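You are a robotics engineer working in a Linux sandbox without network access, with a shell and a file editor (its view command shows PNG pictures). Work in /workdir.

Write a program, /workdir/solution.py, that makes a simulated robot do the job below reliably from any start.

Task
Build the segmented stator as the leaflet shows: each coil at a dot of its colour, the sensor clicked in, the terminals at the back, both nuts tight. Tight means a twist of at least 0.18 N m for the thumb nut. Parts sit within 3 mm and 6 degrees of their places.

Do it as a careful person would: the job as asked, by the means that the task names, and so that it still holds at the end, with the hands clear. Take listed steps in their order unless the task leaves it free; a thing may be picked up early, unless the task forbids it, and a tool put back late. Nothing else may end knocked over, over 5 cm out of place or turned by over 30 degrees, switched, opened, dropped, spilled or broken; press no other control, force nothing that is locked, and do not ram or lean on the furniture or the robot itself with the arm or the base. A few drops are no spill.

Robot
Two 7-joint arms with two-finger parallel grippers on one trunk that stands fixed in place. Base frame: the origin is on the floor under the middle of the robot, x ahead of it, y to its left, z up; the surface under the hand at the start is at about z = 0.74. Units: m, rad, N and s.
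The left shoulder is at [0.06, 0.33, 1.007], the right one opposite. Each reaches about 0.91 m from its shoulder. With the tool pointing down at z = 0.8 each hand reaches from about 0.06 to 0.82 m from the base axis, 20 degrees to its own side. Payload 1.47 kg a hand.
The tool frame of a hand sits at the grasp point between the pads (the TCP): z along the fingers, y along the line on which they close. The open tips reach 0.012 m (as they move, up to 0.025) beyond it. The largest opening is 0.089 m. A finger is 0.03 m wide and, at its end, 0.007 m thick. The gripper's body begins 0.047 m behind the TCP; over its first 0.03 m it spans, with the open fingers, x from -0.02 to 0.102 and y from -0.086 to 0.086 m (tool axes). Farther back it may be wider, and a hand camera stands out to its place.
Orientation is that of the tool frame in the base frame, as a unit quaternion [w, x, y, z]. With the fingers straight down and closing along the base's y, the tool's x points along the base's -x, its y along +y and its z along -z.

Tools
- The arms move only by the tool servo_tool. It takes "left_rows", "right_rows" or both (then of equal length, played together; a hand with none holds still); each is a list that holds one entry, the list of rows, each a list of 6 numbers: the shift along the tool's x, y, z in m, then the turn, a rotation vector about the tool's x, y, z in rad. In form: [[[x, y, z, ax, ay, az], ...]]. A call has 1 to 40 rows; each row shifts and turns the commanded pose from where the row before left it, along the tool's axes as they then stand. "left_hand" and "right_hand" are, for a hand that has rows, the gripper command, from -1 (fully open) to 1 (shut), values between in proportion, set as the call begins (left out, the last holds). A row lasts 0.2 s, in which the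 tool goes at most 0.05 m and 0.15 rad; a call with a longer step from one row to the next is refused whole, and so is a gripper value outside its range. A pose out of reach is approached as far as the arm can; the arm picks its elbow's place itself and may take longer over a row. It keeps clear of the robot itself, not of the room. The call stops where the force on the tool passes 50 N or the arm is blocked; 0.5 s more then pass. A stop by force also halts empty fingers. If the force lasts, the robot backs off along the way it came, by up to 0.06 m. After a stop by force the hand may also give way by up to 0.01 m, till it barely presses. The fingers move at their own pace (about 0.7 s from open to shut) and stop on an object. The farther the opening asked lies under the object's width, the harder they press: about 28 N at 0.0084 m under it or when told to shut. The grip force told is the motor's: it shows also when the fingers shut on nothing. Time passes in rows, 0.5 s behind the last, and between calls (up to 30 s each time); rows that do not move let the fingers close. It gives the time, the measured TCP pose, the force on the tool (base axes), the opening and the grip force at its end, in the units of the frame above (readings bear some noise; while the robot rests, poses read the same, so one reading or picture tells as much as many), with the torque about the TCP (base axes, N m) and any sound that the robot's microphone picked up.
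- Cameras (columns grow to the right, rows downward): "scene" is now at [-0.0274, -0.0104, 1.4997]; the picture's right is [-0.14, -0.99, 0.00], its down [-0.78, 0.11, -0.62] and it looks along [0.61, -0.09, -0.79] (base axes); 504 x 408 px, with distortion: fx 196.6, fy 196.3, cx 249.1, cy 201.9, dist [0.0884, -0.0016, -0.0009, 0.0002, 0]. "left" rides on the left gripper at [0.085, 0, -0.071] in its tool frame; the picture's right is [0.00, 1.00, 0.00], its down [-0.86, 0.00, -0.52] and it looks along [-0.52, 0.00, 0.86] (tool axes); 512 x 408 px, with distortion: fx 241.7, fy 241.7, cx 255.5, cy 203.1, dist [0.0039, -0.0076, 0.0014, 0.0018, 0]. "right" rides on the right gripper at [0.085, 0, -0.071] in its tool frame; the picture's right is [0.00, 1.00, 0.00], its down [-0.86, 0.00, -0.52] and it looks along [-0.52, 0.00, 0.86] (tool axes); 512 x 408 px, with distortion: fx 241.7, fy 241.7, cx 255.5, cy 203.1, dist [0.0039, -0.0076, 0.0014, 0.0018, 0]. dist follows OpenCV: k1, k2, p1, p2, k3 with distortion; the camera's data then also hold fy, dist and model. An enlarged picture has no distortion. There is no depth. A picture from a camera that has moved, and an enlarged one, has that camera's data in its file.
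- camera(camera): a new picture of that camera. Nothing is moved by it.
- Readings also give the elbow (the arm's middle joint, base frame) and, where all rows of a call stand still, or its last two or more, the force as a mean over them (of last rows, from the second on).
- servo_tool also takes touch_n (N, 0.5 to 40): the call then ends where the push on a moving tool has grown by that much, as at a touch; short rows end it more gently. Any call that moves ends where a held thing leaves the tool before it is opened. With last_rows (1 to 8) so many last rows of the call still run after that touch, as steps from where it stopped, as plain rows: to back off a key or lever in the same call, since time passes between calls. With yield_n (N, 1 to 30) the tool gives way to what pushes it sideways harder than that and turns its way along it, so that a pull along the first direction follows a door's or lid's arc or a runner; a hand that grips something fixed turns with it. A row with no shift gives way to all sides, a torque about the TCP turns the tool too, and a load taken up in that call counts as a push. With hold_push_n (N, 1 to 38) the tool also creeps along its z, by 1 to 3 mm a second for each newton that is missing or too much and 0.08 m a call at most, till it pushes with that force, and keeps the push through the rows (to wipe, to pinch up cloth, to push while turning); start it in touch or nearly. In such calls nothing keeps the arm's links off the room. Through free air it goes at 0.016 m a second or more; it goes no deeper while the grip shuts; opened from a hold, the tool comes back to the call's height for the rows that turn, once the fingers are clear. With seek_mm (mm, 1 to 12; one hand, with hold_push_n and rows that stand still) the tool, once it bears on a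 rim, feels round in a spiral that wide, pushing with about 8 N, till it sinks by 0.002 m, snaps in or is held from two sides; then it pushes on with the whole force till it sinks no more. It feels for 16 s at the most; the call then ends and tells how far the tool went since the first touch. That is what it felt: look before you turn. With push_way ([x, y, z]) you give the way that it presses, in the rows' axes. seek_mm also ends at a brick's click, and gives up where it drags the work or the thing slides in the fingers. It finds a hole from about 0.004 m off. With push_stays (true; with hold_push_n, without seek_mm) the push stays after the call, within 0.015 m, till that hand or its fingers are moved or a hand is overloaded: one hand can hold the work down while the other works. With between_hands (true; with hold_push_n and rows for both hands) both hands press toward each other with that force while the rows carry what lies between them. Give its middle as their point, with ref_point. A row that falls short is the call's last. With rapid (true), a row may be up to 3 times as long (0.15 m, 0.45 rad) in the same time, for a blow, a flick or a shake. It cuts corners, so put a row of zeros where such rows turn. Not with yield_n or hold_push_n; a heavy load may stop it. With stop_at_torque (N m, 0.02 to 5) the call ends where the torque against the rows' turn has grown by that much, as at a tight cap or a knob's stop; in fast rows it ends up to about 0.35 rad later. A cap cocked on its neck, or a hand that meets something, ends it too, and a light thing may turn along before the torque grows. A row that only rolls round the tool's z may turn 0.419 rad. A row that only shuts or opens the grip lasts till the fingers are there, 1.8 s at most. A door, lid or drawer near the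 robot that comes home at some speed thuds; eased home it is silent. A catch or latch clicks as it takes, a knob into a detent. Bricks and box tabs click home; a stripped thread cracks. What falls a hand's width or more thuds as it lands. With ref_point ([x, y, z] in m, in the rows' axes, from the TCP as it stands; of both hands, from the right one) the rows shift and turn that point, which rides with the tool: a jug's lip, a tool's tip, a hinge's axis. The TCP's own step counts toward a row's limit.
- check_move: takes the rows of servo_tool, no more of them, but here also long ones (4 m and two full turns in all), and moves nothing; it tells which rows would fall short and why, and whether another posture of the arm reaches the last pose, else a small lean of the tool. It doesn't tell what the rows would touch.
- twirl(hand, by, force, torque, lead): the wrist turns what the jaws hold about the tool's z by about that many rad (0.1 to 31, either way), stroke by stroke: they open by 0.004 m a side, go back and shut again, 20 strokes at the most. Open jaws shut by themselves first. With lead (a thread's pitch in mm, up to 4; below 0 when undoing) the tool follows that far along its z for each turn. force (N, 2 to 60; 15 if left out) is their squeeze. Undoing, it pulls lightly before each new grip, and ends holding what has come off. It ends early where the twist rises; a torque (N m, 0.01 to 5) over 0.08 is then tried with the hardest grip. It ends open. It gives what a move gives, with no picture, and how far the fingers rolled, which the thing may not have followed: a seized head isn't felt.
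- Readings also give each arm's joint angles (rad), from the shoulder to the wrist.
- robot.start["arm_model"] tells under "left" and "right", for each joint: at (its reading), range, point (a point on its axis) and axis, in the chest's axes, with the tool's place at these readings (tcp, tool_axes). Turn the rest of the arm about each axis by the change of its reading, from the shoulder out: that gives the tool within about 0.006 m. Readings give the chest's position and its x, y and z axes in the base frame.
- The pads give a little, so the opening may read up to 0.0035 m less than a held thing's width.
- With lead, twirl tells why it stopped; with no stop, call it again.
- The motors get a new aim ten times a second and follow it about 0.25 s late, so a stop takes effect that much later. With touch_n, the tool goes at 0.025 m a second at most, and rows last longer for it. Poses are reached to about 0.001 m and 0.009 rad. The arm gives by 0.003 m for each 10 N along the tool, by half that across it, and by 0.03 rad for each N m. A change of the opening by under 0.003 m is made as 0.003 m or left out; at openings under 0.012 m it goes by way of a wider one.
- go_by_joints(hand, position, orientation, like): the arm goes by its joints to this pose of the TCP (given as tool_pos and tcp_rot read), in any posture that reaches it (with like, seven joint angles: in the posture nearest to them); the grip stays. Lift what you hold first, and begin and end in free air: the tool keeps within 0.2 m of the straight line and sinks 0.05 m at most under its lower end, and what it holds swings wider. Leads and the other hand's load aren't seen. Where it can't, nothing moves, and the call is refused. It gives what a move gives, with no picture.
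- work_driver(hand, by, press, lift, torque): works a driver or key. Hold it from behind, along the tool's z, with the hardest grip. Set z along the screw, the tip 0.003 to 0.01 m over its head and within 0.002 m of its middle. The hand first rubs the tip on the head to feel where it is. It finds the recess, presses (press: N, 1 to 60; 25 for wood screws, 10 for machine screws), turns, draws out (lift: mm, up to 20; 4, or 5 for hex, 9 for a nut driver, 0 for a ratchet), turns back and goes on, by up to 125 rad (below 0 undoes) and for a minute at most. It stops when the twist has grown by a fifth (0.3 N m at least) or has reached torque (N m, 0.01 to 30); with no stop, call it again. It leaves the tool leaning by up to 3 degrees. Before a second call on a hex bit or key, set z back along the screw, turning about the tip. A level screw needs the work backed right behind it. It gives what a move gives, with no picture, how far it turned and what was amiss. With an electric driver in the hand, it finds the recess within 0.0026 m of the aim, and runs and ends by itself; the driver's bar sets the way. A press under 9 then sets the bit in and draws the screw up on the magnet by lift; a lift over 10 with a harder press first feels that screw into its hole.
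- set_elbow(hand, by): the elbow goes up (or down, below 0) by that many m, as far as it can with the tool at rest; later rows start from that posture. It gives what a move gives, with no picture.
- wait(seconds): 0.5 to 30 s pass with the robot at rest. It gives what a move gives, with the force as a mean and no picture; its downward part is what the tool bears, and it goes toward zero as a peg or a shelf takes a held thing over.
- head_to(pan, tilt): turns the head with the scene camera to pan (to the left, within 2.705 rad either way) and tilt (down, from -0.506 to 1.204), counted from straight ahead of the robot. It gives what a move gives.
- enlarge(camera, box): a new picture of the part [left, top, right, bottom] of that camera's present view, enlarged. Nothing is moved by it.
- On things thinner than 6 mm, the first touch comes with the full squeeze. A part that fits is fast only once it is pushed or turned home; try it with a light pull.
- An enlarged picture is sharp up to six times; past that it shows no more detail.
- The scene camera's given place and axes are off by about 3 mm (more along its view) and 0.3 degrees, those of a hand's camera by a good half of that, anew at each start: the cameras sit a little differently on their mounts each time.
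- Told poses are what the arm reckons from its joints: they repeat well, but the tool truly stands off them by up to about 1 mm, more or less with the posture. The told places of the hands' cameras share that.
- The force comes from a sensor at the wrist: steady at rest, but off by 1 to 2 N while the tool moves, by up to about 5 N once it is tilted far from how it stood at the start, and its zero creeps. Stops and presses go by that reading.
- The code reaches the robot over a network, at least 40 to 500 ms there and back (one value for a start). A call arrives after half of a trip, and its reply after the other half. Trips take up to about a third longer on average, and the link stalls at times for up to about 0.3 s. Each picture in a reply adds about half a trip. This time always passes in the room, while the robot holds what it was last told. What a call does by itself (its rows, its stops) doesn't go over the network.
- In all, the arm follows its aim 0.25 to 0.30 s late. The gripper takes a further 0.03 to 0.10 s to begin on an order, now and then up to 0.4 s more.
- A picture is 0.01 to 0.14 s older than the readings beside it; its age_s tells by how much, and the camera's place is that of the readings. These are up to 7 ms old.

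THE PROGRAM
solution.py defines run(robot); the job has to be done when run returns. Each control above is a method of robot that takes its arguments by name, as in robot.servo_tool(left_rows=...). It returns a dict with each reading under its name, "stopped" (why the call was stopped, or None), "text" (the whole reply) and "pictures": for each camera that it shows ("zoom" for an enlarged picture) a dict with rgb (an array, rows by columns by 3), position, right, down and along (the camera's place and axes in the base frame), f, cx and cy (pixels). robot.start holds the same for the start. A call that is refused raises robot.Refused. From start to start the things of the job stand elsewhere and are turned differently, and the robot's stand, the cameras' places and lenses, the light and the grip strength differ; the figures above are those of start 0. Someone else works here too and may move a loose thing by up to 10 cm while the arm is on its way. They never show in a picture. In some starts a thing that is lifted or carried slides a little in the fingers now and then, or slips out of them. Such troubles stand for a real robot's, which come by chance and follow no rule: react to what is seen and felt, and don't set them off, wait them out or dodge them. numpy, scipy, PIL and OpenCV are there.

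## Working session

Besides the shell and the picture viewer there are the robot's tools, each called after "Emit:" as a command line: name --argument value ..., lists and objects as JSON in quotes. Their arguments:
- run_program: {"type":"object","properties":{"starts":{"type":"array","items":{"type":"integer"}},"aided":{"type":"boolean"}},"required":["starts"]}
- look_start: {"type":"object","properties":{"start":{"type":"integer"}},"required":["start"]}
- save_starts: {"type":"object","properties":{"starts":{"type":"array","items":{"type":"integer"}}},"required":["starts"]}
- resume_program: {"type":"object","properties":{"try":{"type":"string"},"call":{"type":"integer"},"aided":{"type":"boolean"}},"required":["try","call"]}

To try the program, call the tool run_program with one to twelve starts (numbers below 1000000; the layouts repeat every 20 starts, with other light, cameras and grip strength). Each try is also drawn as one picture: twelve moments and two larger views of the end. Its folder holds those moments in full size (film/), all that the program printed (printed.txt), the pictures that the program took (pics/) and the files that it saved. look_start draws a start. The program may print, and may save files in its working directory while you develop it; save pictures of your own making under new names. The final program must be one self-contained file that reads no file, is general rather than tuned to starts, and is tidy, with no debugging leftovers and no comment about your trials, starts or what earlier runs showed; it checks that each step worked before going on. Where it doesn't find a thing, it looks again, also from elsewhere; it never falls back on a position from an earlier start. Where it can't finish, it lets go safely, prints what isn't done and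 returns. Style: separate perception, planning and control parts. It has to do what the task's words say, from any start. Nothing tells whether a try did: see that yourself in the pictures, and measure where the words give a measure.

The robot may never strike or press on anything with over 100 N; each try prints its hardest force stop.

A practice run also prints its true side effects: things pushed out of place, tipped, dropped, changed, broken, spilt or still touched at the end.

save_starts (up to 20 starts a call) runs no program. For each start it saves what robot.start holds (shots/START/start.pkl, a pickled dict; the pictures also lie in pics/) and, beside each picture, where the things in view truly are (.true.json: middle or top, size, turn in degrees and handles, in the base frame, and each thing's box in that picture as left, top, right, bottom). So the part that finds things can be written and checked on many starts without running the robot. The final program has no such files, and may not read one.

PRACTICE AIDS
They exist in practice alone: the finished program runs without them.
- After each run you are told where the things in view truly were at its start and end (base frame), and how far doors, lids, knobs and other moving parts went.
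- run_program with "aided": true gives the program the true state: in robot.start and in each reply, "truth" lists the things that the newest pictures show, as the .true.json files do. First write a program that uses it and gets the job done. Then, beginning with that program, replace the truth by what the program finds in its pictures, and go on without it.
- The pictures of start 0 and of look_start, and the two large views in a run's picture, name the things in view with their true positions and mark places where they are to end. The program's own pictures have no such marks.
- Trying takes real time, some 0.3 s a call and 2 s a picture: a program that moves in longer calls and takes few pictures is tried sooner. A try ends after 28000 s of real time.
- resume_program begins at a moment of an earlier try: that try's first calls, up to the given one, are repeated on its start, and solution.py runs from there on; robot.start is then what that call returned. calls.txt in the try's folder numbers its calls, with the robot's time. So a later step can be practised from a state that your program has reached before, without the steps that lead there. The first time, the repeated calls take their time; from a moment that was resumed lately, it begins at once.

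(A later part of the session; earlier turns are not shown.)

```bash
cd /workdir && cat src/h_job.py
```

```text
# =============================================================================
# The job
# =============================================================================

PARKS = {"left": level((0.25, 0.66, 1.08), -0.3) @ DOWN, "right": level((0.25, -0.66, 1.08), 0.3) @ DOWN}
# How many moves one part may take, and how far round a place a search looks.
MOVES, SEARCHED = 20, 0.17
# The twist that the nuts get, in N m, and their height when they nearly bear.
TIGHT, SNUG = 0.26, RING_TOPS["grey"] + NUT_FOOT + 0.3 * MM
# Where a thing is tried at its seat, in units of the seat's play; it is sighted anew before each group.
NUDGES = np.array([[(0, 0), (0, 0), (1, 0), (-1, 0)], [(0, 0), (0, 1), (0, -1), (0, 0)], [(1, 1), (-1, -1), (1, -1), (-1, 1)]])


class Builder:
    def __init__(self, robot):
        self.link = Link(robot)
        self.arms = {name: Arm(self.link, name) for name in ("right", "left")}
        self.bench = Bench()
        self.planner = Planner(self.bench, {name: arm.kinematics for name, arm in self.arms.items()})
        self.arm = self.arms["right"]
        self.lost_at = None
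        self.nuts = {}

    # ----- getting about

    def arm_names(self):
        return sorted(self.arms, key=lambda name: name != self.arm.name)

    def cruising(self, tool, width):
        return self.planner.cruising(self.arm.name, tool, width, self.arm.held)

    def rise(self):
        """Lifts the hand, and what it holds, straight up over everything."""
        arm = self.arm
        above = self.cruising(arm.aim, arm.width)
        if arm.held:
            above, = self.planner.carrying([above], arm.held)
        lift = above[2, 3] - arm.aim[2, 3]
        if lift > 2 * MM:
            arm.go(raised(arm.aim, min(8 * MM, lift / 4)), raised(arm.aim, lift / 2), above)

    def go_to(self, target, width=None):
        """Rises and takes the empty hand to a pose in free air: far by the joints, else at an even height."""
        arm = self.arm
        self.rise()
        far = norm(target[:3, 3] - arm.aim[:3, 3]) > 0.1 or norm(turn_of(inv(arm.aim) @ target)) > 0.6
        if far and not arm.held and self.planner.passes_high(arm.name, arm.read("joint angles"), target, arm.width) and arm.repose(target):
            if width is not None and abs(width - arm.width) > 3 * MM:
                arm.set_fingers(width)
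        else:
            arm.swing(arm.kinematics.way_between(arm.aim, target), width)

    def carry_over(self, tool):
        """Carries the held thing, low but over everything, until the hand is over a pose; gently if it could roll."""
        arm = self.arm
        self.rise()
        arm.swing(self.planner.route(arm.name, arm.aim, tool, arm.held), step=0.02 if arm.held.kind.round else 0.048)

    def use(self, name):
        """Makes an arm the one at work, with the other one out of its way."""
        if self.arm.name != name:
            self.go_to(PARKS[self.arm.name], WIDE_OPEN)
            self.arm = self.arms[name]
        if self.arm.housing is not None:
            self.bench.housing = self.arm.housing

    def views_from(self, poses, points=None, margin=0.0):
        """The views from those of some poses that the hand gets to."""
        for tool in poses:
            try:
                self.go_to(tool, WIDE_OPEN)
            except Trouble as trouble:
                print(f"Leaving out a view: {trouble}.")
            else:
                yield self.arm.look(points, margin)

    def overlook(self, point, distance=0.3, choice=0):
        """A wide view of a point from over it, by whichever arm gets there; or None."""
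        for pitches, name in itertools.product(((0.54, 0.25), (0.0, -0.3)), self.arm_names()):
            arm = self.arms[name]
            poses = list(self.planner.viewpoints(name, arm.mount, point, distance, pitches))[choice:]
            if poses and (arm.housing is not None or arm is self.arm):
                self.use(name)
                return next(self.views_from(poses), None)
        return None

    def look_round(self, point, distance, half):
        """Views from several sides of what lies round a point, by the arm that gets round it best."""
        poses = {name: self.planner.views_round(name, self.arms[name].mount, point, distance, 4) for name in self.arm_names()}
        spans = {name: sum(apart(a, b) for a, b in itertools.combinations(each, 2)) for name, each in poses.items()}
        self.use(max(spans, key=lambda name: spans[name] * (1.5 if name == self.arm.name else 1)))
        return list(self.views_from(poses[self.arm.name], point + circle(half)))

    # ----- getting to know the bench

    def find_the_housing(self):
        rim_z = ROUGH_TABLE_Z + RIM_HEIGHT
        for choice, x, y in itertools.product(range(2), (0.52, 0.36, 0.68), (-0.12, -0.4, 0.15)):
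            view = self.overlook(np.array([x, y, rim_z]), 0.32, choice)
            self.bench.housing = view and find_housing(view, view.ahead(rim_z))
            if self.bench.housing is not None:
                return
        raise Trouble("the housing was not found")

    def touch_housing(self):
        """The rim's height by a light touch on the mandrel, or None if that is out of reach."""
        arm, top = self.arm, carry(self.bench.housing, MANDREL_TOP * UP)
        tool = next(self.planner.downright(arm.name, top, arm.aim, 0), None)
        if tool is None:
            return None
        self.go_to(self.cruising(tool, 0), 0)
        arm.go(raised(tool, 12 * MM))
        left = arm.feel(raised(tool, -8 * MM), 3)
        return self.bench.housing[2, 3] + left - 8 * MM if left > MM else None

    def calibrate(self):
        """Finds the housing as the arm at work reckons it, and how its camera sits and sees colours."""
        arm, bench = self.arm, self.bench
        views, rough = [], []
        for view in self.views_from(self.planner.calibration_poses(arm.name, arm.mount, 6), carry(bench.housing, circle(0.075)), 0.01):
            frame = find_housing(view, bench.housing, 0.085, 0.7 * MM)
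            if frame is not None:
                views.append(view)
                rough.append(level(frame[:3, 3], yaw_of(bench.housing) + wrap(12 * (yaw_of(frame) - yaw_of(bench.housing))) / 12))
        if len(views) < 2:
            raise Trouble(f"the {arm.name} camera did not see the housing's dots")
        arm.gains = table_gains(arm.look(), bench.housing)
        for view in views:
            view.correct(np.eye(4), arm.gains)
        if not bench.dots:
            back = face_back(views, rough)
            rough = [frame @ back for frame in rough]
            bench.dots = read_dots(views, rough)
        sightings = [(view, dot_pixels(view, frame, bench.dots)) for view, frame in zip(views, rough)]
        bench.housing = level(np.r_[np.mean(rough, axis=0)[:2, 3], bench.housing[2, 3]], yaw_of(rough[0]))
        rim_z = self.touch_housing()
        start = raised(bench.housing, 0 if rim_z is None else rim_z - bench.housing[2, 3])
        slack = [0.01, 0.01, 1.0 * MM if rim_z is None else 0.1 * MM, 0.1]
        arm.housing, arm.correction, misfit = fit_housing(sightings, start, slack, [1.5 * MM] * 3 + [0.003] * 3)
        log("cal", arm.name, arm.housing[:3, 3], yaw_of(arm.housing) / DEG, rim_z, arm.correction[:3, 3] / MM, turn_of(arm.correction) / DEG, arm.gains, misfit / MM, [len(p) for _, p in sightings], bench.dots)
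        if misfit > 1.0 * MM:
            raise Trouble(f"the {arm.name} camera's views of the housing don't agree")
        bench.housing = arm.housing

    def survey(self, offsets):
        for offset in offsets:
            view = self.overlook(carry(self.bench.housing, (*offset, -RIM_HEIGHT)))
            if view:
                self.bench.note_bare(view)
                self.bench.search(view)

    def prepare(self):
        for name, tool in (("left", PARKS["left"]), ("right", level((0.36, -0.2, 1.06), -0.6) @ DOWN)):
            if not self.arms[name].repose(tool):
                self.arms[name].swing(self.arms[name].kinematics.way_between(self.arms[name].aim, tool))
        self.find_the_housing()
        self.calibrate()
        self.survey([(0.0, -0.25), (0.08, -0.47), (-0.03, -0.52), (-0.17, -0.5), (-0.17, -0.25), (-0.17, 0.0)])
        self.use("left")
        self.calibrate()
        self.survey([(0.0, 0.22), (-0.16, 0.26)])
        for t in self.bench.things: log(t.kind.name, t.frame, t.support)

    def search_for_ring(self, kind, views, centre):
        for widest in (10 * DEG, 80 * DEG):
            thing = find_leaning_ring(views, kind, centre, SEARCHED, widest) if self.bench.missing(kind) else None
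            if thing:
                log("found", kind.name, thing.frame, thing.support)
                self.bench.add(thing, 0.5)

    def search_for_small(self, kind, views, centre):
        """Goes close to the spots of a kind's paint that belong to nothing known."""
        bench, tried = self.bench, []
        while bench.missing(kind) and len(tried) < 4:
            spots = paint_spots(views, kind.paint, centre, SEARCHED, bench.painted_points(kind.paint))
            spot = next((spot for spot in spots if all(norm((spot - each)[:2]) > 0.03 for each in tried)), None)
            if spot is None:
                return
            tried.append(spot)
            close = self.look_round(spot, 0.2, 0.06)
            spots = paint_spots(close, kind.paint, np.r_[spot[:2], centre[2]], 0.06, bench.painted_points(kind.paint)) if close else []
            for view in close:
                view.screens += bench.screens(spot)
            if len(spots):
                thing = find_fallen_small(close, kind, spots)
                log("found", kind.name, thing.frame, thing.support, spot)
                bench.add(thing, 0.45)

    def find(self, kind):
        """Looks for a missing thing round where one was lost, then all over the bench, and for what else has moved there."""
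        bench = self.bench
        known = len(bench.loose(kind))
        places = [] if self.lost_at is None else [self.lost_at + (x, y, 0) for x, y in ((0, 0), (0, -0.14), (0, 0.14), (-0.12, 0), (0.12, 0))]
        places += [carry(bench.housing, (x, y, 0)) for y in (-0.48, -0.24, 0.0, 0.3) for x in (0.04, -0.17)]
        for place in places:
            centre = np.r_[place[:2], bench.table_z]
            views = self.look_round(centre + 0.02 * UP, 0.28, SEARCHED)
            if len(views) < 2:
                continue
            bench.note_bare(max(views, key=lambda view: -view.camera[2, 2]))
            for each in dict.fromkeys([kind] + bench.check(views, centre, SEARCHED)):
                (self.search_for_ring if each.hollow else self.search_for_small)(each, views, centre)
            if len(bench.loose(kind)) > known or not bench.missing(kind):
                return
        if not bench.loose(kind):
            raise Trouble(f"no {kind.name} was found")

    # ----- taking a thing and putting it down

    def choose(self, kind, seat):
        """The thing of a kind to take next and the plan for it; if none has room, a neighbour that is in the way."""
        bench, arms = self.bench, self.arm_names()
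        things = sorted(bench.loose(kind), key=lambda thing: thing.tries // 3 + apart(thing.frame, bench.housing))
        others = sorted((thing for thing in bench.things if thing is not things[0] and apart(thing.frame, things[0].frame) < 0.1),
                        key=lambda thing: apart(thing.frame, things[0].frame))
        choices = itertools.chain(((thing, self.planner.plan(thing, seat, arms)) for thing in things),
                                  ((thing, self.planner.clearing(thing, arms)) for thing in others))
        for thing, plan in choices:
            if plan:
                return thing, plan
        self.lose(things[0])
        raise Trouble(f"no hand has room to take the {kind.name}")

    def lose(self, thing):
        """Forgets a thing, so that it is looked for anew."""
        self.bench.forget(thing)
        self.lost_at = thing.frame[:3, 3]

    def inspect(self, thing, plan):
        """Looks at a thing from beside and from over its grasp, to know exactly how it lies."""
        arm, bench = self.arm, self.bench
        views = []
        for tool in self.planner.inspection_poses(arm.name, arm.mount, thing, plan):
            self.go_to(tool, plan.opening)
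            views.append(arm.look(thing.points, 0.035 if thing.kind.round else 0.02))
            views[-1].screens += bench.screens(thing.frame[:3, 3], thing)
        fit = locate(views, thing)
        log("seen", thing.kind.name, fit.frame, fit.support, (fit.frame[:3, 3] - thing.frame[:3, 3]) / MM)
        if fit.support < 0.45:
            self.lose(thing)
            raise Trouble(f"the {thing.kind.name} is no longer where it was seen")
        thing.frame, thing.support = bench.settled(thing.kind, sighted(views, thing.kind, fit).frame), fit.support
        if thing.kind.round or tilt_of(thing.frame) > 20 * DEG:
            post = find_post(views, bench.table_z, thing.frame[:3, 3])
            log("post", post)
            if post is not None and (thing.kind is SENSOR or apart(post, thing.frame) > 12 * MM):
                bench.post = post

    def grip(self, thing, plan):
        arm, kind, grasp = self.arm, thing.kind, plan.grasp
        tool = thing.frame @ grasp.tool
        self.go_to(self.cruising(tool, plan.opening), plan.opening)
        before, top = tool @ shift(z=-10 * MM), max(self.bench.table_z + 0.066, thing.points[:, 2].max() + 0.008)
        arm.go(raised(before, max(5 * MM, top - hand_bottom(before, plan.opening))))
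        left = arm.feel(tool, 4, [before] if tool[2, 2] > -0.98 else [])
        thing.tries += 1
        self.bench.misses.append(tool)
        if left > grasp.spare:
            raise Trouble(f"the fingers met something {left / MM:.0f} mm over their place at the {kind.name}")
        arm.set_fingers(0)
        log("grip", kind.name, arm.name, grasp.cost, plan.cost, "left", left / MM, "width", arm.width / MM, arm.read("wrist_force"), arm.read("joint angles"))
        if not -4.5 * MM < arm.width - grasp.width < 2.5 * MM:
            width = arm.width
            arm.set_fingers(plan.opening)
            raise Trouble(f"the fingers closed to {width / MM:.0f} mm at the {kind.name}")
        in_tool = inv(arm.pose) @ thing.frame
        in_tool[1, 3] = inv(grasp.tool)[1, 3]
        arm.held = Held(kind, in_tool, grasp.width)
        self.bench.misses.pop()
        self.bench.take(thing)
        self.rise()

    def pick(self, kind, seat):
        """Takes a loose thing of a kind, or one in its way, and gives the seat that it can be brought to in this grasp."""
        inspected = None
        for _ in range(5):
            thing, plan = self.choose(kind, seat())
            if inspected == (thing, plan.arm):
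                self.grip(thing, plan)
                return plan.seat
            self.use(plan.arm)
            self.inspect(thing, plan)
            inspected = (thing, plan.arm)
        raise Trouble(f"neither hand settles on a {kind.name}")

    def placing(self, seat):
        """The best pose for the held thing in a seat, and the height over it to let go at."""
        arm = self.arm
        roll = arm.read("joint angles")[6]
        ways = [(cost + 0.2 * abs(arm.kinematics.solve(frame @ inv(arm.held.in_tool))[6] - roll), height, frame)
                for frame, height, cost in self.planner.placings(arm.name, arm.held, seat, leeway=0.03)]
        if not ways:
            raise Trouble(f"the {arm.held.kind.name} can't be put in place as it is held")
        _, height, frame = min(ways, key=lambda way: way[0])
        return frame, height

    def sight(self, final):
        """Measures how the thing sits in the hand, and gives the shift of the housing as seen from here."""
        arm, bench, held = self.arm, self.bench, self.arm.held
        points = carry(arm.pose @ held.in_tool, held.kind.shape.points)
        view = arm.look(np.vstack([points, dot_places(bench.housing)]) if final else points, 0.008)
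        expected = view.tool @ held.in_tool
        fit = confirm_held_sensor(view, expected) if held.kind is SENSOR else locate_held(view, held.kind, expected)
        log("held", fit.support, ((inv(view.tool) @ fit.frame)[:3, 3] - held.in_tool[:3, 3]) / MM, turn_of(inv(view.tool) @ fit.frame @ inv(held.in_tool)) / DEG, arm.width / MM, arm.read("joint angles"))
        if fit.support > 0.35:
            held.in_tool = inv(view.tool) @ fit.frame
        elif final:
            raise Trouble(f"the {held.kind.name} is not seen as it should be between the fingers")
        pixels = dot_pixels(view, bench.housing, bench.dots) if final else {}
        if len(pixels) < 3:
            return np.eye(4)
        seen, _, misfit = fit_housing([(view, pixels)], bench.housing, [0.6 * MM, 0.6 * MM, 0.3 * MM, 0.004])
        log("dots", len(pixels), (seen - bench.housing)[:3, 3] / MM, (yaw_of(seen) - yaw_of(bench.housing)) / DEG, misfit / MM)
        return seen @ inv(bench.housing) if misfit < 0.5 * MM else np.eye(4)

    def put(self, seat):
        """Lowers the held thing into a seat, a little aside where it catches, and gives its pose there."""
        arm, held = self.arm, self.arm.held
        frame, height = self.placing(seat)
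        seat, left = replace(seat, frames=[frame]), np.inf
        self.carry_over(frame @ inv(held.in_tool))
        for nudges in NUDGES:
            arm.go(raised(frame @ inv(held.in_tool), seat.entry + 8 * MM + held.sag))
            offset = self.sight(seat.final)
            height = self.placing(seat)[1]
            for nudge in nudges:
                tool = offset @ frame @ shift(*seat.play * nudge) @ inv(held.in_tool)
                arm.go(raised(tool, seat.entry + 4 * MM))
                creeping = [raised(tool, each) for each in seat.entry + np.arange(3, -5, -1) * MM if each > height]
                last, left = left, arm.feel(raised(tool, height or -MM), 5, creeping)
                log("put", seat.play * nudge / MM, "height", height / MM, "left", left / MM, arm.read("wrist_force"), (arm.pose - tool)[:2, 3] / MM)
                if left < 3 * MM or (left < seat.proud and abs(left - last) < 2 * MM):
                    return frame
        raise Trouble(f"the {held.kind.name} stops {left / MM:.0f} mm short of its place")

    def let_go(self):
        arm = self.arm
        if arm.held:
            arm.set_fingers(arm.held.width + RELEASE)
            arm.held = None

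    def lay_down(self, seat):
        """Puts the held thing on the bench."""
        kind = self.arm.held.kind
        frame = self.put(seat)
        self.let_go()
        self.bench.things.append(Thing(kind, frame, 1.0))

    def free_the_hand(self):
        """After a trouble: notes where a thing has left the fingers, or puts it on a bare place."""
        arm = self.arm
        if arm.held and not arm.grips:
            self.lost_at, arm.held = carry(arm.pose, arm.held.in_tool[:3, 3]), None
        self.rise()
        if arm.held:
            seat = self.planner.place_aside(arm.name, arm.aim, arm.held)
            if seat is None:
                raise Trouble(f"there is no place to put the {arm.held.kind.name} down")
            self.lay_down(seat)

    def bring(self, kind, seat):
        """Makes the next move that gets a thing of a kind nearer to its seat, and gives its pose once it is there."""
        self.free_the_hand()
        if self.bench.missing(kind):
            self.find(kind)
        for thing in self.bench.loose(kind):
            frame = None if thing.tries else seat().holding(thing)
            if frame is not None:
                self.bench.forget(thing)
                return frame
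        target = self.pick(kind, seat)
        return self.put(target) if target.final else self.lay_down(target)

    def install(self, kind, seat, finish):
        """Brings a thing of a kind to a seat, by way of the bench if need be, and starts afresh after a trouble.

        `seat` gives the seat as the arm at work reckons it, and `finish` lets
        go of the thing there and makes sure of it.
        """
        troubles = []
        for arm in self.arms.values():
            arm.kinematics.barred.clear()
        for _ in range(MOVES):
            try:
                frame = self.bring(kind, seat)
                if frame is not None:
                    self.lost_at = frame[:3, 3]
                    finish(frame)
                    self.bench.seated.append((kind, inv(self.bench.housing) @ frame))
                    return
            except Trouble as trouble:
                log("TROUBLE", trouble)
                troubles.append(str(trouble))
                if troubles[-4:] == [str(trouble)] * 4 and "left the fingers" not in str(trouble):
                    break
                print(f"Trying again: {trouble}.")
        raise Trouble(f"the {kind.name} could not be fitted ({', '.join(dict.fromkeys(troubles))})")

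    def press(self, point, force):
        """Presses down on a point with the shut fingers, and gives how far over it they ended."""
        arm = self.arm
        points = self.bench.obstacles()
        points = points[points[:, 2] > point[2] + MM]
        tool = next((tool for tool in self.planner.downright(arm.name, point, arm.aim, 0) if clearance(tool, 0, points) > 2 * MM), None)
        if tool is None:
            raise Trouble(f"the {arm.name} hand has no room to press")
        above = raised(tool, 18 * MM)
        arm.go(raised(arm.aim, max(0, above[2, 3] - arm.aim[2, 3]) + 5 * MM))
        if norm(turn_of(inv(arm.aim) @ tool)) > 0.1 or apart(arm.aim, tool) > 0.02:
            self.go_to(self.cruising(tool, 0), 0)
        arm.go(above, width=0, rest=2)
        beyond = force * GIVE
        left = arm.feel(raised(tool, -beyond), force) - beyond
        log("press", left / MM, arm.read("wrist_force"), self.link.heard)
        return left

    def look_at_seated(self, kind, frame):
        """How a thing that was just let go sits, as seen from over it."""
        self.rise()
        view = self.arm.look(carry(frame, kind.shape.points), 0.01)
        fit = refine([view], kind.shape, kind.paint, frame, [2 * MM] * 3 + [0.03] * 3)
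        log("seated", kind.name, fit.support, inv(frame) @ fit.frame)
        return sighted([view], kind, fit)

    def unseat(self, kind, frame, why):
        """Notes a thing that does not sit right as loose, to be taken again."""
        self.bench.things.append(Thing(kind, frame, 0.6, tries=1))
        raise Trouble(f"the {kind.name} {why}")

    # ----- the leaflet's steps

    def seat(self, in_housing, yaws=(0.0,), **measures):
        return lambda: Seat([self.bench.housing @ in_housing @ spin(z=yaw) for yaw in yaws], **measures)

    def fit_coil(self, slot):
        kind = COILS[self.bench.dots[slot]]

        def finish(frame):
            self.let_go()
            for force in (6, 15):
                left = self.press(carry(frame, COIL_HALF * UP), force)
                if abs(left) < 1.5 * MM:
                    return
                if left < 0:
                    raise Trouble(f"the {kind.name} is not felt in its slot")
            self.unseat(kind, raised(frame, left), f"stands {left / MM:.0f} mm too high")

        in_housing = spin(z=SLOT_ANGLES[slot]) @ shift(COIL_RADIUS, 0, PLATE_TOP + COIL_HALF)
        self.install(kind, self.seat(in_housing, entry=2 * COIL_HALF, drop=11 * MM), finish)

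    def fit_sensor(self):
        def finish(frame):
            self.let_go()
            self.link.heard.clear()
            for force in (28, 36):
                left = self.press(carry(frame, SENSOR_HALF * UP), force)
                if left < -3 * MM:
                    raise Trouble("the sensor is not felt in its socket")
                if left < 1.5 * MM and any("snap" in sound or "click" in sound for sound in self.link.heard):
                    return
            if left > 0.7 * MM:
                self.unseat(SENSOR, raised(frame, left), "does not click in")

        measures = dict(play=1.5 * MM, entry=SENSOR_TIP - SENSOR_HALF, drop=6 * MM, proud=8 * MM)
        self.install(SENSOR, self.seat(level(SOCKET + SENSOR_HALF * UP), all_round(30 * DEG), **measures), finish)

    def fit_ring(self, colour):
        kind = RINGS[colour]

        def finish(frame):
            self.let_go()
            seen = self.look_at_seated(kind, frame)
            off = inv(frame) @ seen.frame
            if seen.support < 0.35:
                raise Trouble(f"the {kind.name} is not seen on the studs")
            if norm(off[:3, 3]) > 3 * MM or norm(turn_of(off)) > 3 * DEG:
                self.unseat(kind, seen.frame, "does not lie right on the studs")

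        top = RING_TOPS[colour]
        yaws = [0.0] if colour in TERMINALS else [0.0, np.pi]
        self.install(kind, self.seat(shift(z=top), yaws, entry=STUD_TOP - top + RING_THICKNESS[colour], drop=3 * MM), finish)

    def nut_height(self, frame):
        """The height of a nut over the housing's rim, seen from where the hand stands."""
        fit = locate_on_stud(self.arm.look(carry(frame, NUT.shape.points), 0.025), frame)
        log("nut", (fit.frame[2, 3] - self.bench.housing[2, 3]) / MM, fit.support)
        if fit.support < 0.5:
            raise Trouble("the thumb nut is not seen on its stud")
        return fit.frame[2, 3] - self.bench.housing[2, 3]

    def reach_round_nut(self, frame):
        """Brings the fingers round a nut on its stud, unless they are there."""
        arm, opening = self.arm, 2 * NUT_RADIUS + 12 * MM
        tool = next(self.planner.downright(arm.name, carry(frame, -3 * MM * UP), arm.aim, opening), None)
        if tool is None:
            raise Trouble(f"the {arm.name} hand can't reach the thumb nut")
        if not arm.held and norm((arm.pose - tool)[:3, 3]) > 5 * MM:
            self.go_to(self.cruising(tool, opening), opening)
            if arm.feel(tool, 4) > 3 * MM:
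                raise Trouble("the fingers don't get round the thumb nut")

    def start_nut(self, side):
        """Runs a nut down until it nearly bears; tightened alone, it would tip the rings."""
        def finish(frame):
            self.reach_round_nut(frame)
            height = THREAD_START
            for _ in range(6):
                stuck = self.arm.twirl(min(20, 2 * np.pi * (height - SNUG) / THREAD_PITCH), TIGHT)
                height = self.nut_height(raised(frame, height - THREAD_START))
                if height < SNUG + (1.0 if stuck else 0.4) * MM:
                    self.nuts[side] = (self.arm.name, raised(frame, height - THREAD_START))
                    return
            self.unseat(NUT, raised(frame, height - THREAD_START), "does not run down its stud")

        self.install(NUT, self.seat(shift(0, side * STUD_RADIUS, THREAD_START), all_round(30 * DEG), entry=5 * MM, drop=0), finish)

    def tighten_nut(self, side):
        name, frame = self.nuts[side]
        self.use(name)
        self.reach_round_nut(frame)
        if not any(self.arm.twirl(12, TIGHT) for _ in range(3)):
            raise Trouble("the thumb nut does not get tight")
        if self.nut_height(frame) > SNUG + 1.0 * MM:
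            raise Trouble("the thumb nut is tight before it bears on the grey ring")

    def steps(self):
        """The leaflet's steps in their order, each with its name."""
        for colour in COILS:
            for slot in [slot for slot, dot in enumerate(self.bench.dots) if dot == colour]:
                yield f"{colour} coil in slot {slot + 1}", partial(self.fit_coil, slot)
        yield "sensor", self.fit_sensor
        for colour in RINGS:
            yield f"{colour} ring", partial(self.fit_ring, colour)
        yield "left thumb nut", partial(self.start_nut, 1)
        yield "right thumb nut", partial(self.start_nut, -1)
        yield "tightening the right nut", partial(self.tighten_nut, -1)
        yield "tightening the left nut", partial(self.tighten_nut, 1)
        yield "checking the right nut", partial(self.tighten_nut, -1)

    def stand_back(self):
        """Puts down what is still held and takes the hand away."""
        for step in (self.free_the_hand, self.free_the_hand, lambda: self.go_to(PARKS[self.arm.name])):
            try:
                step()
            except Trouble as trouble:
                print(f"While standing back: {trouble}.")


def run(robot):
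    builder = Builder(robot)
    to_do = {"the whole stator": None}
    try:
        builder.prepare()
        to_do = dict(builder.steps())
        for name in list(to_do):
            log("STEP", name, builder)
            to_do[name]()
            del to_do[name]
    except Trouble as trouble:
        print(f"Stopped: {trouble}.")
    builder.stand_back()
    print(f"Not done: {', '.join(to_do)}." if to_do else "The stator is built.")
```

```bash
cd /workdir && cat src/f_plan.py src/g_ctrl.py
```

```text
# Heights over the bench: over everything on it, over the loose parts alone, and over the small round ones alone.
CRUISE, SKIM, LOW_SKIM = 120 * MM, 62 * MM, 30 * MM
RELEASE = 5 * MM
RAIL_HEIGHT, TRAY_HEIGHT = 14 * MM, 4 * MM


def clearance(tool, width, points):
    """About how far the hand at a pose keeps from some points."""
    local = carry(inv(tool), points)
    hand = hand_shape(round(width, 4))
    local = local[np.all((local > hand.corners.min(axis=0) - 0.01) & (local < hand.corners.max(axis=0) + 0.01), axis=1)]
    if not len(local):
        return 0.01
    return min((local @ planes[:, :3].T + planes[:, 3]).max(axis=1).min() for planes in hand.solids)


def hand_bottom(tool, width):
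    return carry(tool, hand_shape(round(width, 4)).corners)[:, 2].min()


def stays_over(tool, width, floor):
    """Whether the hand at a pose comes from above, by 18 degrees at least, and keeps over a height."""
    return tool[2, 2] < -0.3 and hand_bottom(tool, width) > floor + 0.6 * MM


def crowding(room):
    return max(0.0, 4 * MM - room) / (1.5 * MM)


def firm(picks):
    return [pick for pick in picks if pick[2] < 10]


def likeness(tool, other):
    """From 1 for two poses of the fingers that are the same to 0."""
    off = inv(tool) @ other
    return np.exp(-(norm(off[:3, 3]) / (25 * MM)) ** 2 - (2 - off[2, 2] - abs(off[1, 1])) / 0.07)


def rail_risk(height):
    """The cost of finger tips at a height by a ring: they are safe over the rack's rails, or where the ring hangs below them."""
    return 0.0 if height > RAIL_HEIGHT - 1.5 * MM else 0.5 + abs(height - 6 * MM) / (2 * MM)


@dataclass
class Seat:
    """The poses that a thing may end in, its play in them, and three heights over them.

    At `entry` it first meets anything, up to `drop` it may be let go for want
    of room, and up to `proud` it counts as in if it stops there twice.
    """
    frames: list
    play: float = 0.8 * MM
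    entry: float = 0.0
    drop: float = 2 * MM
    proud: float = 3 * MM
    final: bool = True

    def holding(self, thing):
        """The pose that a thing has all but fallen into, or None."""
        for frame in self.frames:
            off = inv(frame) @ thing.frame
            turn = tilt_of(off) if thing.kind.round else norm(turn_of(off))
            if norm(off[:2, 3]) < 3 * MM and abs(off[2, 3]) < self.proud and turn < 6 * DEG:
                return frame
        return None


def ways_to_lie(kind, frame):
    """The turns in which a thing may be put down: its usual ones, and failing those the one that it has."""
    return kind.rests + [pose(turn=frame[:3, :3])]


def bench_seat(kind, rest, spot):
    """The seat for a thing that is to lie in some way at a spot; on its side, its top is toward the robot."""
    frames = [upright_first(kind, kind.resting(rest, spot, yaw)) for yaw in all_round(30 * DEG)]
    return Seat([frame for frame in frames if frame[0, 2] < 0.1], entry=8 * MM, drop=12 * MM, proud=16 * MM, final=False)


@dataclass(eq=False)
class Held:
    """A thing in a hand."""
    kind: Kind
    in_tool: np.ndarray
    width: float

    def __post_init__(self):
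        """A round thing's frame is rolled so that the fingers come from the side of its x, or else close along its y."""
        if self.kind.round:
            side = -self.in_tool[2, :2]
            side = side if norm(side) > 0.2 else np.cross(self.in_tool[1, :3], UP)
            self.in_tool = self.in_tool @ spin(z=np.arctan2(side[1], side[0]))

    @property
    def sag(self):
        """How much lower it may hang if it has turned in the fingers."""
        return 0.12 * norm(carry(self.in_tool, self.kind.shape.points), axis=1).max()


@dataclass
class Plan:
    """Which arm takes a thing how, and where it brings it."""
    arm: str
    grasp: Grasp
    opening: float
    seat: Seat
    cost: float


class Planner:
    def __init__(self, bench, kinematics):
        self.bench, self.kinematics = bench, kinematics

    def cruising(self, arm, tool, width, held=None):
        """The pose over a tool's pose in which the hand and its load pass over everything; far out, the hand leans to get there."""
        kinematics = self.kinematics[arm]
        axis = unit(np.cross(tool[:3, 3] - kinematics.shoulder, UP))
        for lean in (0, 5 * DEG, 10 * DEG):
            over = pose(tool[:3, 3], (spin(*lean * axis) @ tool)[:3, :3])
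            bottom = hand_bottom(over, width)
            if held:
                bottom = min(bottom, held.kind.shape.lowest(over @ held.in_tool) - held.sag)
            over = raised(over, max(0.0, self.bench.table_z + CRUISE - bottom))
            if not kinematics.stretched(over):
                break
        return over

    def carrying(self, poses, held):
        """The poses of a way, each as low as lets the hand and its load pass, so that a thing that slips has not far to fall."""
        bench = self.bench
        floors = np.clip(ndimage.maximum_filter(bench.heights(), 11) + 10 * MM, LOW_SKIM if held.kind.round else SKIM, CRUISE)
        parts = ((hand_shape(round(held.width, 4)).points, 0.0), (carry(held.in_tool, held.kind.shape.points), held.sag))

        def lift(points):
            return bench.table_z + (floors[bench.cells_of(points)] - points[:, 2]).max()

        heights = [tool[2, 3] + max(lift(carry(tool, points)) + sag for points, sag in parts) for tool in poses]
        heights = ndimage.maximum_filter1d(heights, 3)
        slopes = 25 * MM * np.abs(np.subtract.outer(range(len(poses)), range(len(poses))))
        return [raised(tool, height - tool[2, 3]) for tool, height in zip(poses, (heights - slopes).max(axis=1))]

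    def route(self, arm, start, tool, held):
        """The way of a held thing to over a pose. A round one comes to the housing from outside, as it would be lost in the bore."""
        kinematics, over = self.kinematics[arm], self.cruising(arm, tool, held.width, held)
        outward = ((tool @ held.in_tool)[:3, 3] - self.bench.housing[:3, 3]) * (1, 1, 0)
        outside = shift(*(0.06 * unit(outward))) @ over
        stops = [start, outside, over] if held.kind.round and norm(outward) < 0.08 and kinematics.reaches(outside) else [start, over]
        return self.carrying([start] + [each for leg in zip(stops, stops[1:]) for each in kinematics.way_between(*leg)], held)

    def passes_high(self, arm, joints, target, width):
        """Whether the hand stays over everything when the joints go evenly to a pose."""
        kinematics = self.kinematics[arm]
        last = kinematics.solve(target)
        return last is not None and all(hand_bottom(kinematics.chain(between)[0], width) > self.bench.table_z + CRUISE - 5 * MM
                                        for between in np.linspace(joints, last, 12))

    def picks(self, thing, without=None, fitting=False):
        """The grasps that have room at a thing where it lies, each with its opening and cost; the cheapest first."""
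        bench, picks = self.bench, []
        points = bench.obstacles(without or thing)
        points = points[norm(points - thing.frame[:3, 3], axis=1) < 0.38]
        floor = np.clip(thing.points[:, 2].min(), bench.table_z, bench.table_z + (0 if thing.kind.hollow else TRAY_HEIGHT))
        for grasp in thing.kind.grasps:
            tool = thing.frame @ grasp.tool
            if fitting > grasp.fitting or not stays_over(tool, grasp.width, floor):
                continue
            misses = sum(likeness(tool, miss) for miss in bench.misses)
            cost = grasp.cost + 5 * misses
            if thing.kind.hollow:
                cost += rail_risk(hand_bottom(tool, grasp.width + 10 * MM) - bench.table_z)
            for spare, dislike in ((10 * MM, 0), (6 * MM, 1.5)) if misses < 2.5 else ():
                room = min(clearance(raised(tool, 2 * MM), grasp.width + spare, points), clearance(tool, grasp.width, points) + 2 * MM)
                if room > 2 * MM and stays_over(tool, grasp.width + spare, floor):
                    picks.append((grasp, grasp.width + spare, cost + dislike + crowding(room)))
                    break
        return sorted(picks, key=lambda pick: pick[2])

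    def release_height(self, tool, width, drop, points):
        """How far over a pose the hand has to let go for want of room, and its cost; or None."""
        for height in np.arange(0, drop + 0.1 * MM, 0.5 * MM):
            above = raised(tool, height)
            if not stays_over(above, width, self.bench.table_z) or clearance(above, width, points) < 0.7 * MM:
                continue
            room = clearance(raised(above, 3 * MM), width + RELEASE, points)
            if room > 1.5 * MM:
                return height, crowding(room) + height / (8 * MM)
        return None

    def placings(self, arm, held, seat, without=None, leeway=0.15):
        """The ways to bring a held thing to a seat: the thing's pose, the height to let go at, and the cost."""
        points = self.bench.obstacles(without)
        points = points[norm(points - seat.frames[0][:3, 3], axis=1) < 0.38]
        for frame in seat.frames:
            tool = frame @ inv(held.in_tool)
            if not stays_over(tool, held.width, self.bench.table_z - seat.drop):
                continue
            if self.kinematics[arm].reaches(tool, self.cruising(arm, tool, held.width, held), leeway=leeway):
                release = self.release_height(tool, held.width, seat.drop, points)
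                if release:
                    yield frame, *release

    def direct(self, thing, seat, arms, picks):
        """The best plan that brings a thing to a seat in one grasp, or None; the first arm is liked best."""
        best, floor = None, self.bench.table_z - seat.drop
        for grasp, opening, cost in picks:
            tool = thing.frame @ grasp.tool
            held = Held(thing.kind, inv(grasp.tool), grasp.width)
            suits = grasp.fitting >= seat.final and any(stays_over(frame @ inv(held.in_tool), grasp.width, floor) for frame in seat.frames)
            for order, arm in enumerate(arms if suits else []):
                if best and cost + 2 * order >= best.cost - 0.2:
                    continue
                if self.kinematics[arm].reaches(tool, self.cruising(arm, tool, opening)):
                    for _, _, more in self.placings(arm, held, seat, thing):
                        if best is None or cost + 2 * order + more < best.cost:
                            best = Plan(arm, grasp, opening, seat, cost + 2 * order + more)
        return best

    def free_spots(self, kind, without=None):
        """Places with room for a thing and the fingers: bare ones, those near the housing first, then those that its like have left."""
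        bench = self.bench
        obstacles = bench.obstacles(without)[:, :2]
        room = ndimage.distance_transform_edt(bench.bare & (bench.heights(without) == 0)) * CELL
        cost = norm(bench.cells - bench.housing[:3, 3] * (1, 1, 0) + 0.1 * X, axis=2) - 3 * np.minimum(room, kind.size + 0.03)
        cost[(room < kind.size + 0.005) | (bench.cells[..., 0] > bench.housing[0, 3] + 0.1)] = np.inf
        spots = []
        while np.isfinite(cost).any() and len(spots) < 5:
            spots.append(bench.cells[np.unravel_index(cost.argmin(), cost.shape)] + bench.table_z * UP)
            cost[norm(bench.cells[..., :2] - spots[-1][:2], axis=2) < 0.07] = np.inf
        left = [np.r_[thing.frame[:2, 3], thing.points[:, 2].min()] for thing in bench.vacated
                if thing.kind.hollow == kind.hollow and thing.kind.round == kind.round]
        gaps = [norm(obstacles - spot[:2], axis=1).min() for spot in left]
        return spots + [left[number] for number in np.argsort(gaps)[::-1][:4] if gaps[number] > kind.size + 2 * MM]

    def spare_seats(self, kind, frame):
        """Seats on the bench for a thing that is at a pose, the handiest first."""
        return (bench_seat(kind, rest, spot) for rest, spot in itertools.product(ways_to_lie(kind, frame), self.free_spots(kind)))

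    def place_aside(self, arm, tool, held):
        """A seat on the bench that a held thing can be brought to, or None."""
        seats = self.spare_seats(held.kind, tool @ held.in_tool)
        return next((seat for seat in seats if any(self.placings(arm, held, seat, leeway=0.05))), None)

    def first_plan(self, thing, seats, arms, picks):
        """The plan that brings a thing to the first of some seats that it can be brought to, or None."""
        return next(filter(None, (self.direct(thing, seat, arms, picks) for seat in seats)), None) if picks else None

    def plan(self, thing, seat, arms):
        """A plan to a seat, or else to a place on the bench from which the thing gets on; in a firm grasp if there is one."""
        picks = self.picks(thing)
        plans = (self.first_plan(thing, itertools.chain([seat], self.stopovers(thing, seat, arms, some)), arms, some)
                 for some in (firm(picks), picks))
        return next(filter(None, plans), None)

    def stopovers(self, thing, seat, arms, picks):
        """Seats on the bench from which the next grasp brings a thing to its seat, or else lays it in a handier way."""
        kind, spots = thing.kind, self.free_spots(thing.kind, thing)
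        for (number, rest), spot in itertools.product(enumerate(ways_to_lie(kind, thing.frame)), spots):
            spare = bench_seat(kind, rest, spot)
            if self.direct(thing, spare, arms, picks):
                onward = [seat] + [bench_seat(kind, handier, spot) for handier in kind.rests[:number]]
                moved = [Thing(kind, frame, 1.0) for frame in spare.frames]
                yield replace(spare, frames=[each.frame for each in moved
                                             if self.first_plan(each, onward, arms, firm(self.picks(each, thing, not number)))])

    def clearing(self, thing, arms):
        """A plan that takes a thing out of the way, or None."""
        return self.first_plan(thing, self.spare_seats(thing.kind, thing.frame), arms, self.picks(thing))

    def viewpoints(self, arm, mount, point, distance, pitches, askew=0.0):
        """Poses in reach from which a hand's camera looks at a point, or past it toward the arm's easy reach; the likeliest first."""
        kinematics = self.kinematics[arm]
        azimuth = np.arctan2(*(point - kinematics.shoulder)[1::-1])
        point = point + askew * heading(azimuth) * np.sign(0.45 - norm((point - kinematics.shoulder)[:2]))
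        for pitch, turn in itertools.product(pitches, (1.6, -1.6, 0.7, -0.7, 2.4, -2.4, 3.1)):
            tool = spin(z=azimuth + turn) @ DOWN @ spin(y=pitch)
            tool[:3, 3] = point - carry(tool @ mount, distance * UP)
            tool = raised(tool, max(0.0, self.bench.table_z + CRUISE + 0.015 - hand_bottom(tool, 0.088)))
            behind = self.bench.housing is not None and tool[0, 3] > self.bench.housing[0, 3] + 0.09
            if not behind and kinematics.reaches(tool):
                yield tool

    def downright(self, arm, tips, like, width):
        """Poses in reach with the finger tips pointing down at a point, from those turned most like a pose."""
        kinematics = self.kinematics[arm]
        tools = (level(tips + finger_reach(width) * UP, yaw) @ DOWN for yaw in kinematics.nearest_yaws(like))
        return (tool for tool in tools if kinematics.reaches(tool, self.cruising(arm, tool, width), leeway=0.05))

    def inspection_poses(self, arm, mount, thing, plan):
        """A pose beside a thing and one over it, from which the fingers hide as little as may be."""
        kinematics = self.kinematics[arm]
        tool = thing.frame @ plan.grasp.tool
        if tool[2, 2] > -0.95:
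            tool = next(self.downright(arm, thing.frame[:3, 3], tool, plan.opening), tool)
        over = self.cruising(arm, tool, plan.opening)
        inward = unit((kinematics.shoulder - over[:3, 3]) * (1, 1, 0))
        asides = [shift(*(0.07 * carry(spin(z=turn * DEG), inward) + 0.01 * UP)) @ over for turn in (0, 45, -45, 90, -90, 180)]
        points = thing.frame[:3, 3] + circle(max(0.04, thing.kind.size))

        def hidden(aside):
            local = carry(inv(aside), points)
            seen = carry(inv(mount), local)
            outside = np.any(np.abs(seen[:, :2]) > seen[:, 2:] * (1.0, 0.8), axis=1)
            return round(5 * np.mean(outside | hidden_by(hand_shape(round(plan.opening, 4)).solids[:-2], mount[:3, 3], local)))

        return sorted(filter(kinematics.reaches, asides), key=hidden)[:1] + [over]

    def views_round(self, arm, mount, point, distance, count):
        """Poses from which a hand's camera looks at a point from sides as far apart as its reach allows."""
        for askew in (0.0, 0.05, 0.1):
            poses = list(self.viewpoints(arm, mount, point, distance, (0.0, 0.3), askew))
            if len(poses) > count:
                break
        return self.spread(arm, poses, count, lambda a, b: apart(a @ mount, b @ mount))

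    def calibration_poses(self, arm, mount, count):
        """Views of the housing that differ as much as the arm's reach allows."""
        poses = [tool for distance, pitches in ((0.19, (0.0, 0.3)), (0.27, (0.5, 0.0, -0.25)))
                 for tool in self.viewpoints(arm, mount, self.bench.housing[:3, 3], distance, pitches)]
        return self.spread(arm, poses, count, lambda a, b: norm(turn_of(inv(a) @ b)) + 6 * abs(a[2, 3] - b[2, 3]))

    def spread(self, arm, poses, count, difference):
        """Some of the poses that differ much from one another, in the order in which the wrist rolls through them."""
        chosen = poses[:1]
        while 0 < len(chosen) < min(count, len(poses)):
            chosen.append(max(poses, key=lambda tool: min(difference(tool, each) for each in chosen)))
        return sorted(chosen, key=lambda tool: self.kinematics[arm].solve(tool)[6])


# =============================================================================
# Control: the link to the robot, and the moves and the camera of one arm
# =============================================================================

WIDE_OPEN = 0.0888
# How far the arm is sent past a touch for each newton of push.
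GIVE = 0.85 * MM
# How far off the wrist's force may read when the hand is level.
LEAN_ERROR = 5


class Link:
    """Calls the robot and keeps its newest readings and the sounds that it hears."""

    def __init__(self, robot):
        self.robot = robot
        self.reading = dict(robot.start)
        self.heard = []

    def call(self, control, **arguments):
        try:
            reply = getattr(self.robot, control)(**arguments)
        except self.robot.Refused as refusal:
            raise Trouble(f"{control} was refused: {refusal}") from None
        self.reading.update(reply)
        self.heard += [line for line in reply["text"].splitlines() if line.startswith("heard")]
        return reply


class Arm:
    """`aim` is the pose last commanded, from which the robot counts its rows."""

    def __init__(self, link, name):
        self.link, self.name = link, name
        self.kinematics = Kinematics(link.reading, name)
        self.lens = link.reading["pictures"][name]
        self.mount = inv(self.pose) @ camera_pose(self.lens)
        self.correction, self.gains = np.eye(4), np.ones(3)
        self.housing = None
        self.aim = self.pose
        self.held = None

    def read(self, what):
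        return np.array(self.link.reading[f"{self.name}_{what}"], float)

    @property
    def pose(self):
        return pose(self.read("tool_pos"), Rotation.from_quat(np.roll(self.read("tcp_rot"), -1)).as_matrix())

    @property
    def width(self):
        return float(np.clip(self.read("width"), 0, WIDE_OPEN))

    @property
    def grips(self):
        """Whether the thing that the hand took still keeps the fingers apart."""
        return self.width > 0.6 * self.held.width

    def is_at(self, target, slack):
        return norm(self.pose[:3, 3] - target[:3, 3]) < slack and norm(turn_of(inv(self.pose) @ target)) < 10 * slack

    def rows_to(self, target, step):
        change = inv(self.aim) @ target
        turn = turn_of(change)
        count = int(max(1, np.ceil(norm(change[:3, 3]) / step), np.ceil(norm(turn) / 0.145)))
        rows = [np.r_[change[:3, 3] @ spin(*(turn * i / count))[:3, :3], turn] / count for i in range(count)]
        self.aim = target
        return [row.tolist() for row in rows]

    def move(self, *targets, step=0.03, width=None, rest=0, **options):
        """Goes straight from pose to pose, and gives why it stopped short, or None."""
        rows = [row for target in targets for row in self.rows_to(target, step)] + [[0.0] * 6] * rest
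        if width is not None:
            options[f"{self.name}_hand"] = float(np.clip(1 - 2 * width / WIDE_OPEN, -1, 1))
        for first in range(0, len(rows), 40):
            reply = self.link.call("servo_tool", **{f"{self.name}_rows": [rows[first:first + 40]]}, **options)
            if reply["stopped"]:
                self.aim = self.pose
            if self.held and not self.grips:
                raise Trouble(f"the {self.held.kind.name} has left the fingers")
            if reply["stopped"]:
                return reply["stopped"]
        return None

    def go(self, *targets, **options):
        """A move that has to arrive."""
        stopped = self.move(*targets, **options)
        if stopped:
            raise Trouble(f"the {self.name} hand was stopped: {stopped}")

    def set_fingers(self, width):
        self.move(width=width, rest=1)

    def feel(self, target, force, by=()):
        """Goes slowly toward a pose, by way of others, until something pushes back, and gives the height that is left."""
        self.move(*by, target, step=4 * MM, touch_n=force + LEAN_ERROR * (1 - target[2, 2] ** 2))
        return self.pose[2, 3] - target[2, 3]

    def swing(self, way, width=None, step=0.048):
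        """Goes along a way through free air, and makes sure that it has come to its end."""
        target = way[-1]
        self.go(*way, step=step, width=width)
        if not self.is_at(target, 1.5 * MM):
            log("late", (self.pose - target)[:3, 3] / MM)
            self.go(rest=2)
            log("then", (self.pose - target)[:3, 3] / MM)
        if not self.is_at(target, 5 * MM):
            self.aim = self.pose
            self.kinematics.barred.append(target)
            raise Trouble(f"the {self.name} hand did not get to {target[:3, 3].round(3)}")

    def repose(self, target):
        """Goes by the joints, ending with the elbow up, and tells whether the robot found a way."""
        quaternion = np.roll(Rotation.from_matrix(target[:3, :3]).as_quat(), 1)
        try:
            reply = self.link.call("go_by_joints", hand=self.name, position=target[:3, 3].tolist(),
                                   orientation=quaternion.tolist(), like=self.kinematics.solve(target).tolist())
        except Trouble:
            return False
        self.aim = self.pose if reply["stopped"] else target
        return not reply["stopped"]

    def twirl(self, angle, torque):
        """Screws down what is between the fingers, and tells whether the twist rose to the torque."""
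        reply = self.link.call("twirl", hand=self.name, by=float(np.clip(angle, 0.1, 31)), torque=torque, lead=THREAD_PITCH / MM)
        self.aim, self.held = self.pose, None
        log("twirl", angle, self.pose, reply["stopped"], " ".join(reply["text"].split("head pan")[1].splitlines()[1:3]))
        return "rose to the torque" in (reply["stopped"] or "")

    def look(self, points=None, margin=0.0):
        """An enlarged picture that takes in some points, or all that the camera sees."""
        middle = np.array([self.lens["cx"], self.lens["cy"]])
        limit = np.array(self.lens["rgb"].shape[1::-1]) - 4
        low, high = np.array([4, 4]), limit
        if points is not None:
            local = carry(inv(self.pose @ self.mount), points)
            depth = np.maximum(local[:, 2:], 0.03)
            pixels, spare = middle + self.lens["f"] * local[:, :2] / depth, self.lens["f"] * margin / depth
            low, high = np.clip((pixels - spare).min(axis=0), 4, limit), np.clip((pixels + spare).max(axis=0), 4, limit)
            half = np.minimum(max(45, *((high - low) / (2, 1.6))) * np.array([1, 0.8]), (limit - 4) / 2)
            centre = np.clip((low + high) / 2, 4 + half, limit - half)
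            low, high = centre - half, centre + half
        reply = self.link.call("enlarge", camera=self.name, box=[int(round(side)) for side in (*low, *high)])
        return View(reply["pictures"]["zoom"], self.mount, self.width, self.correction, self.gains)
```

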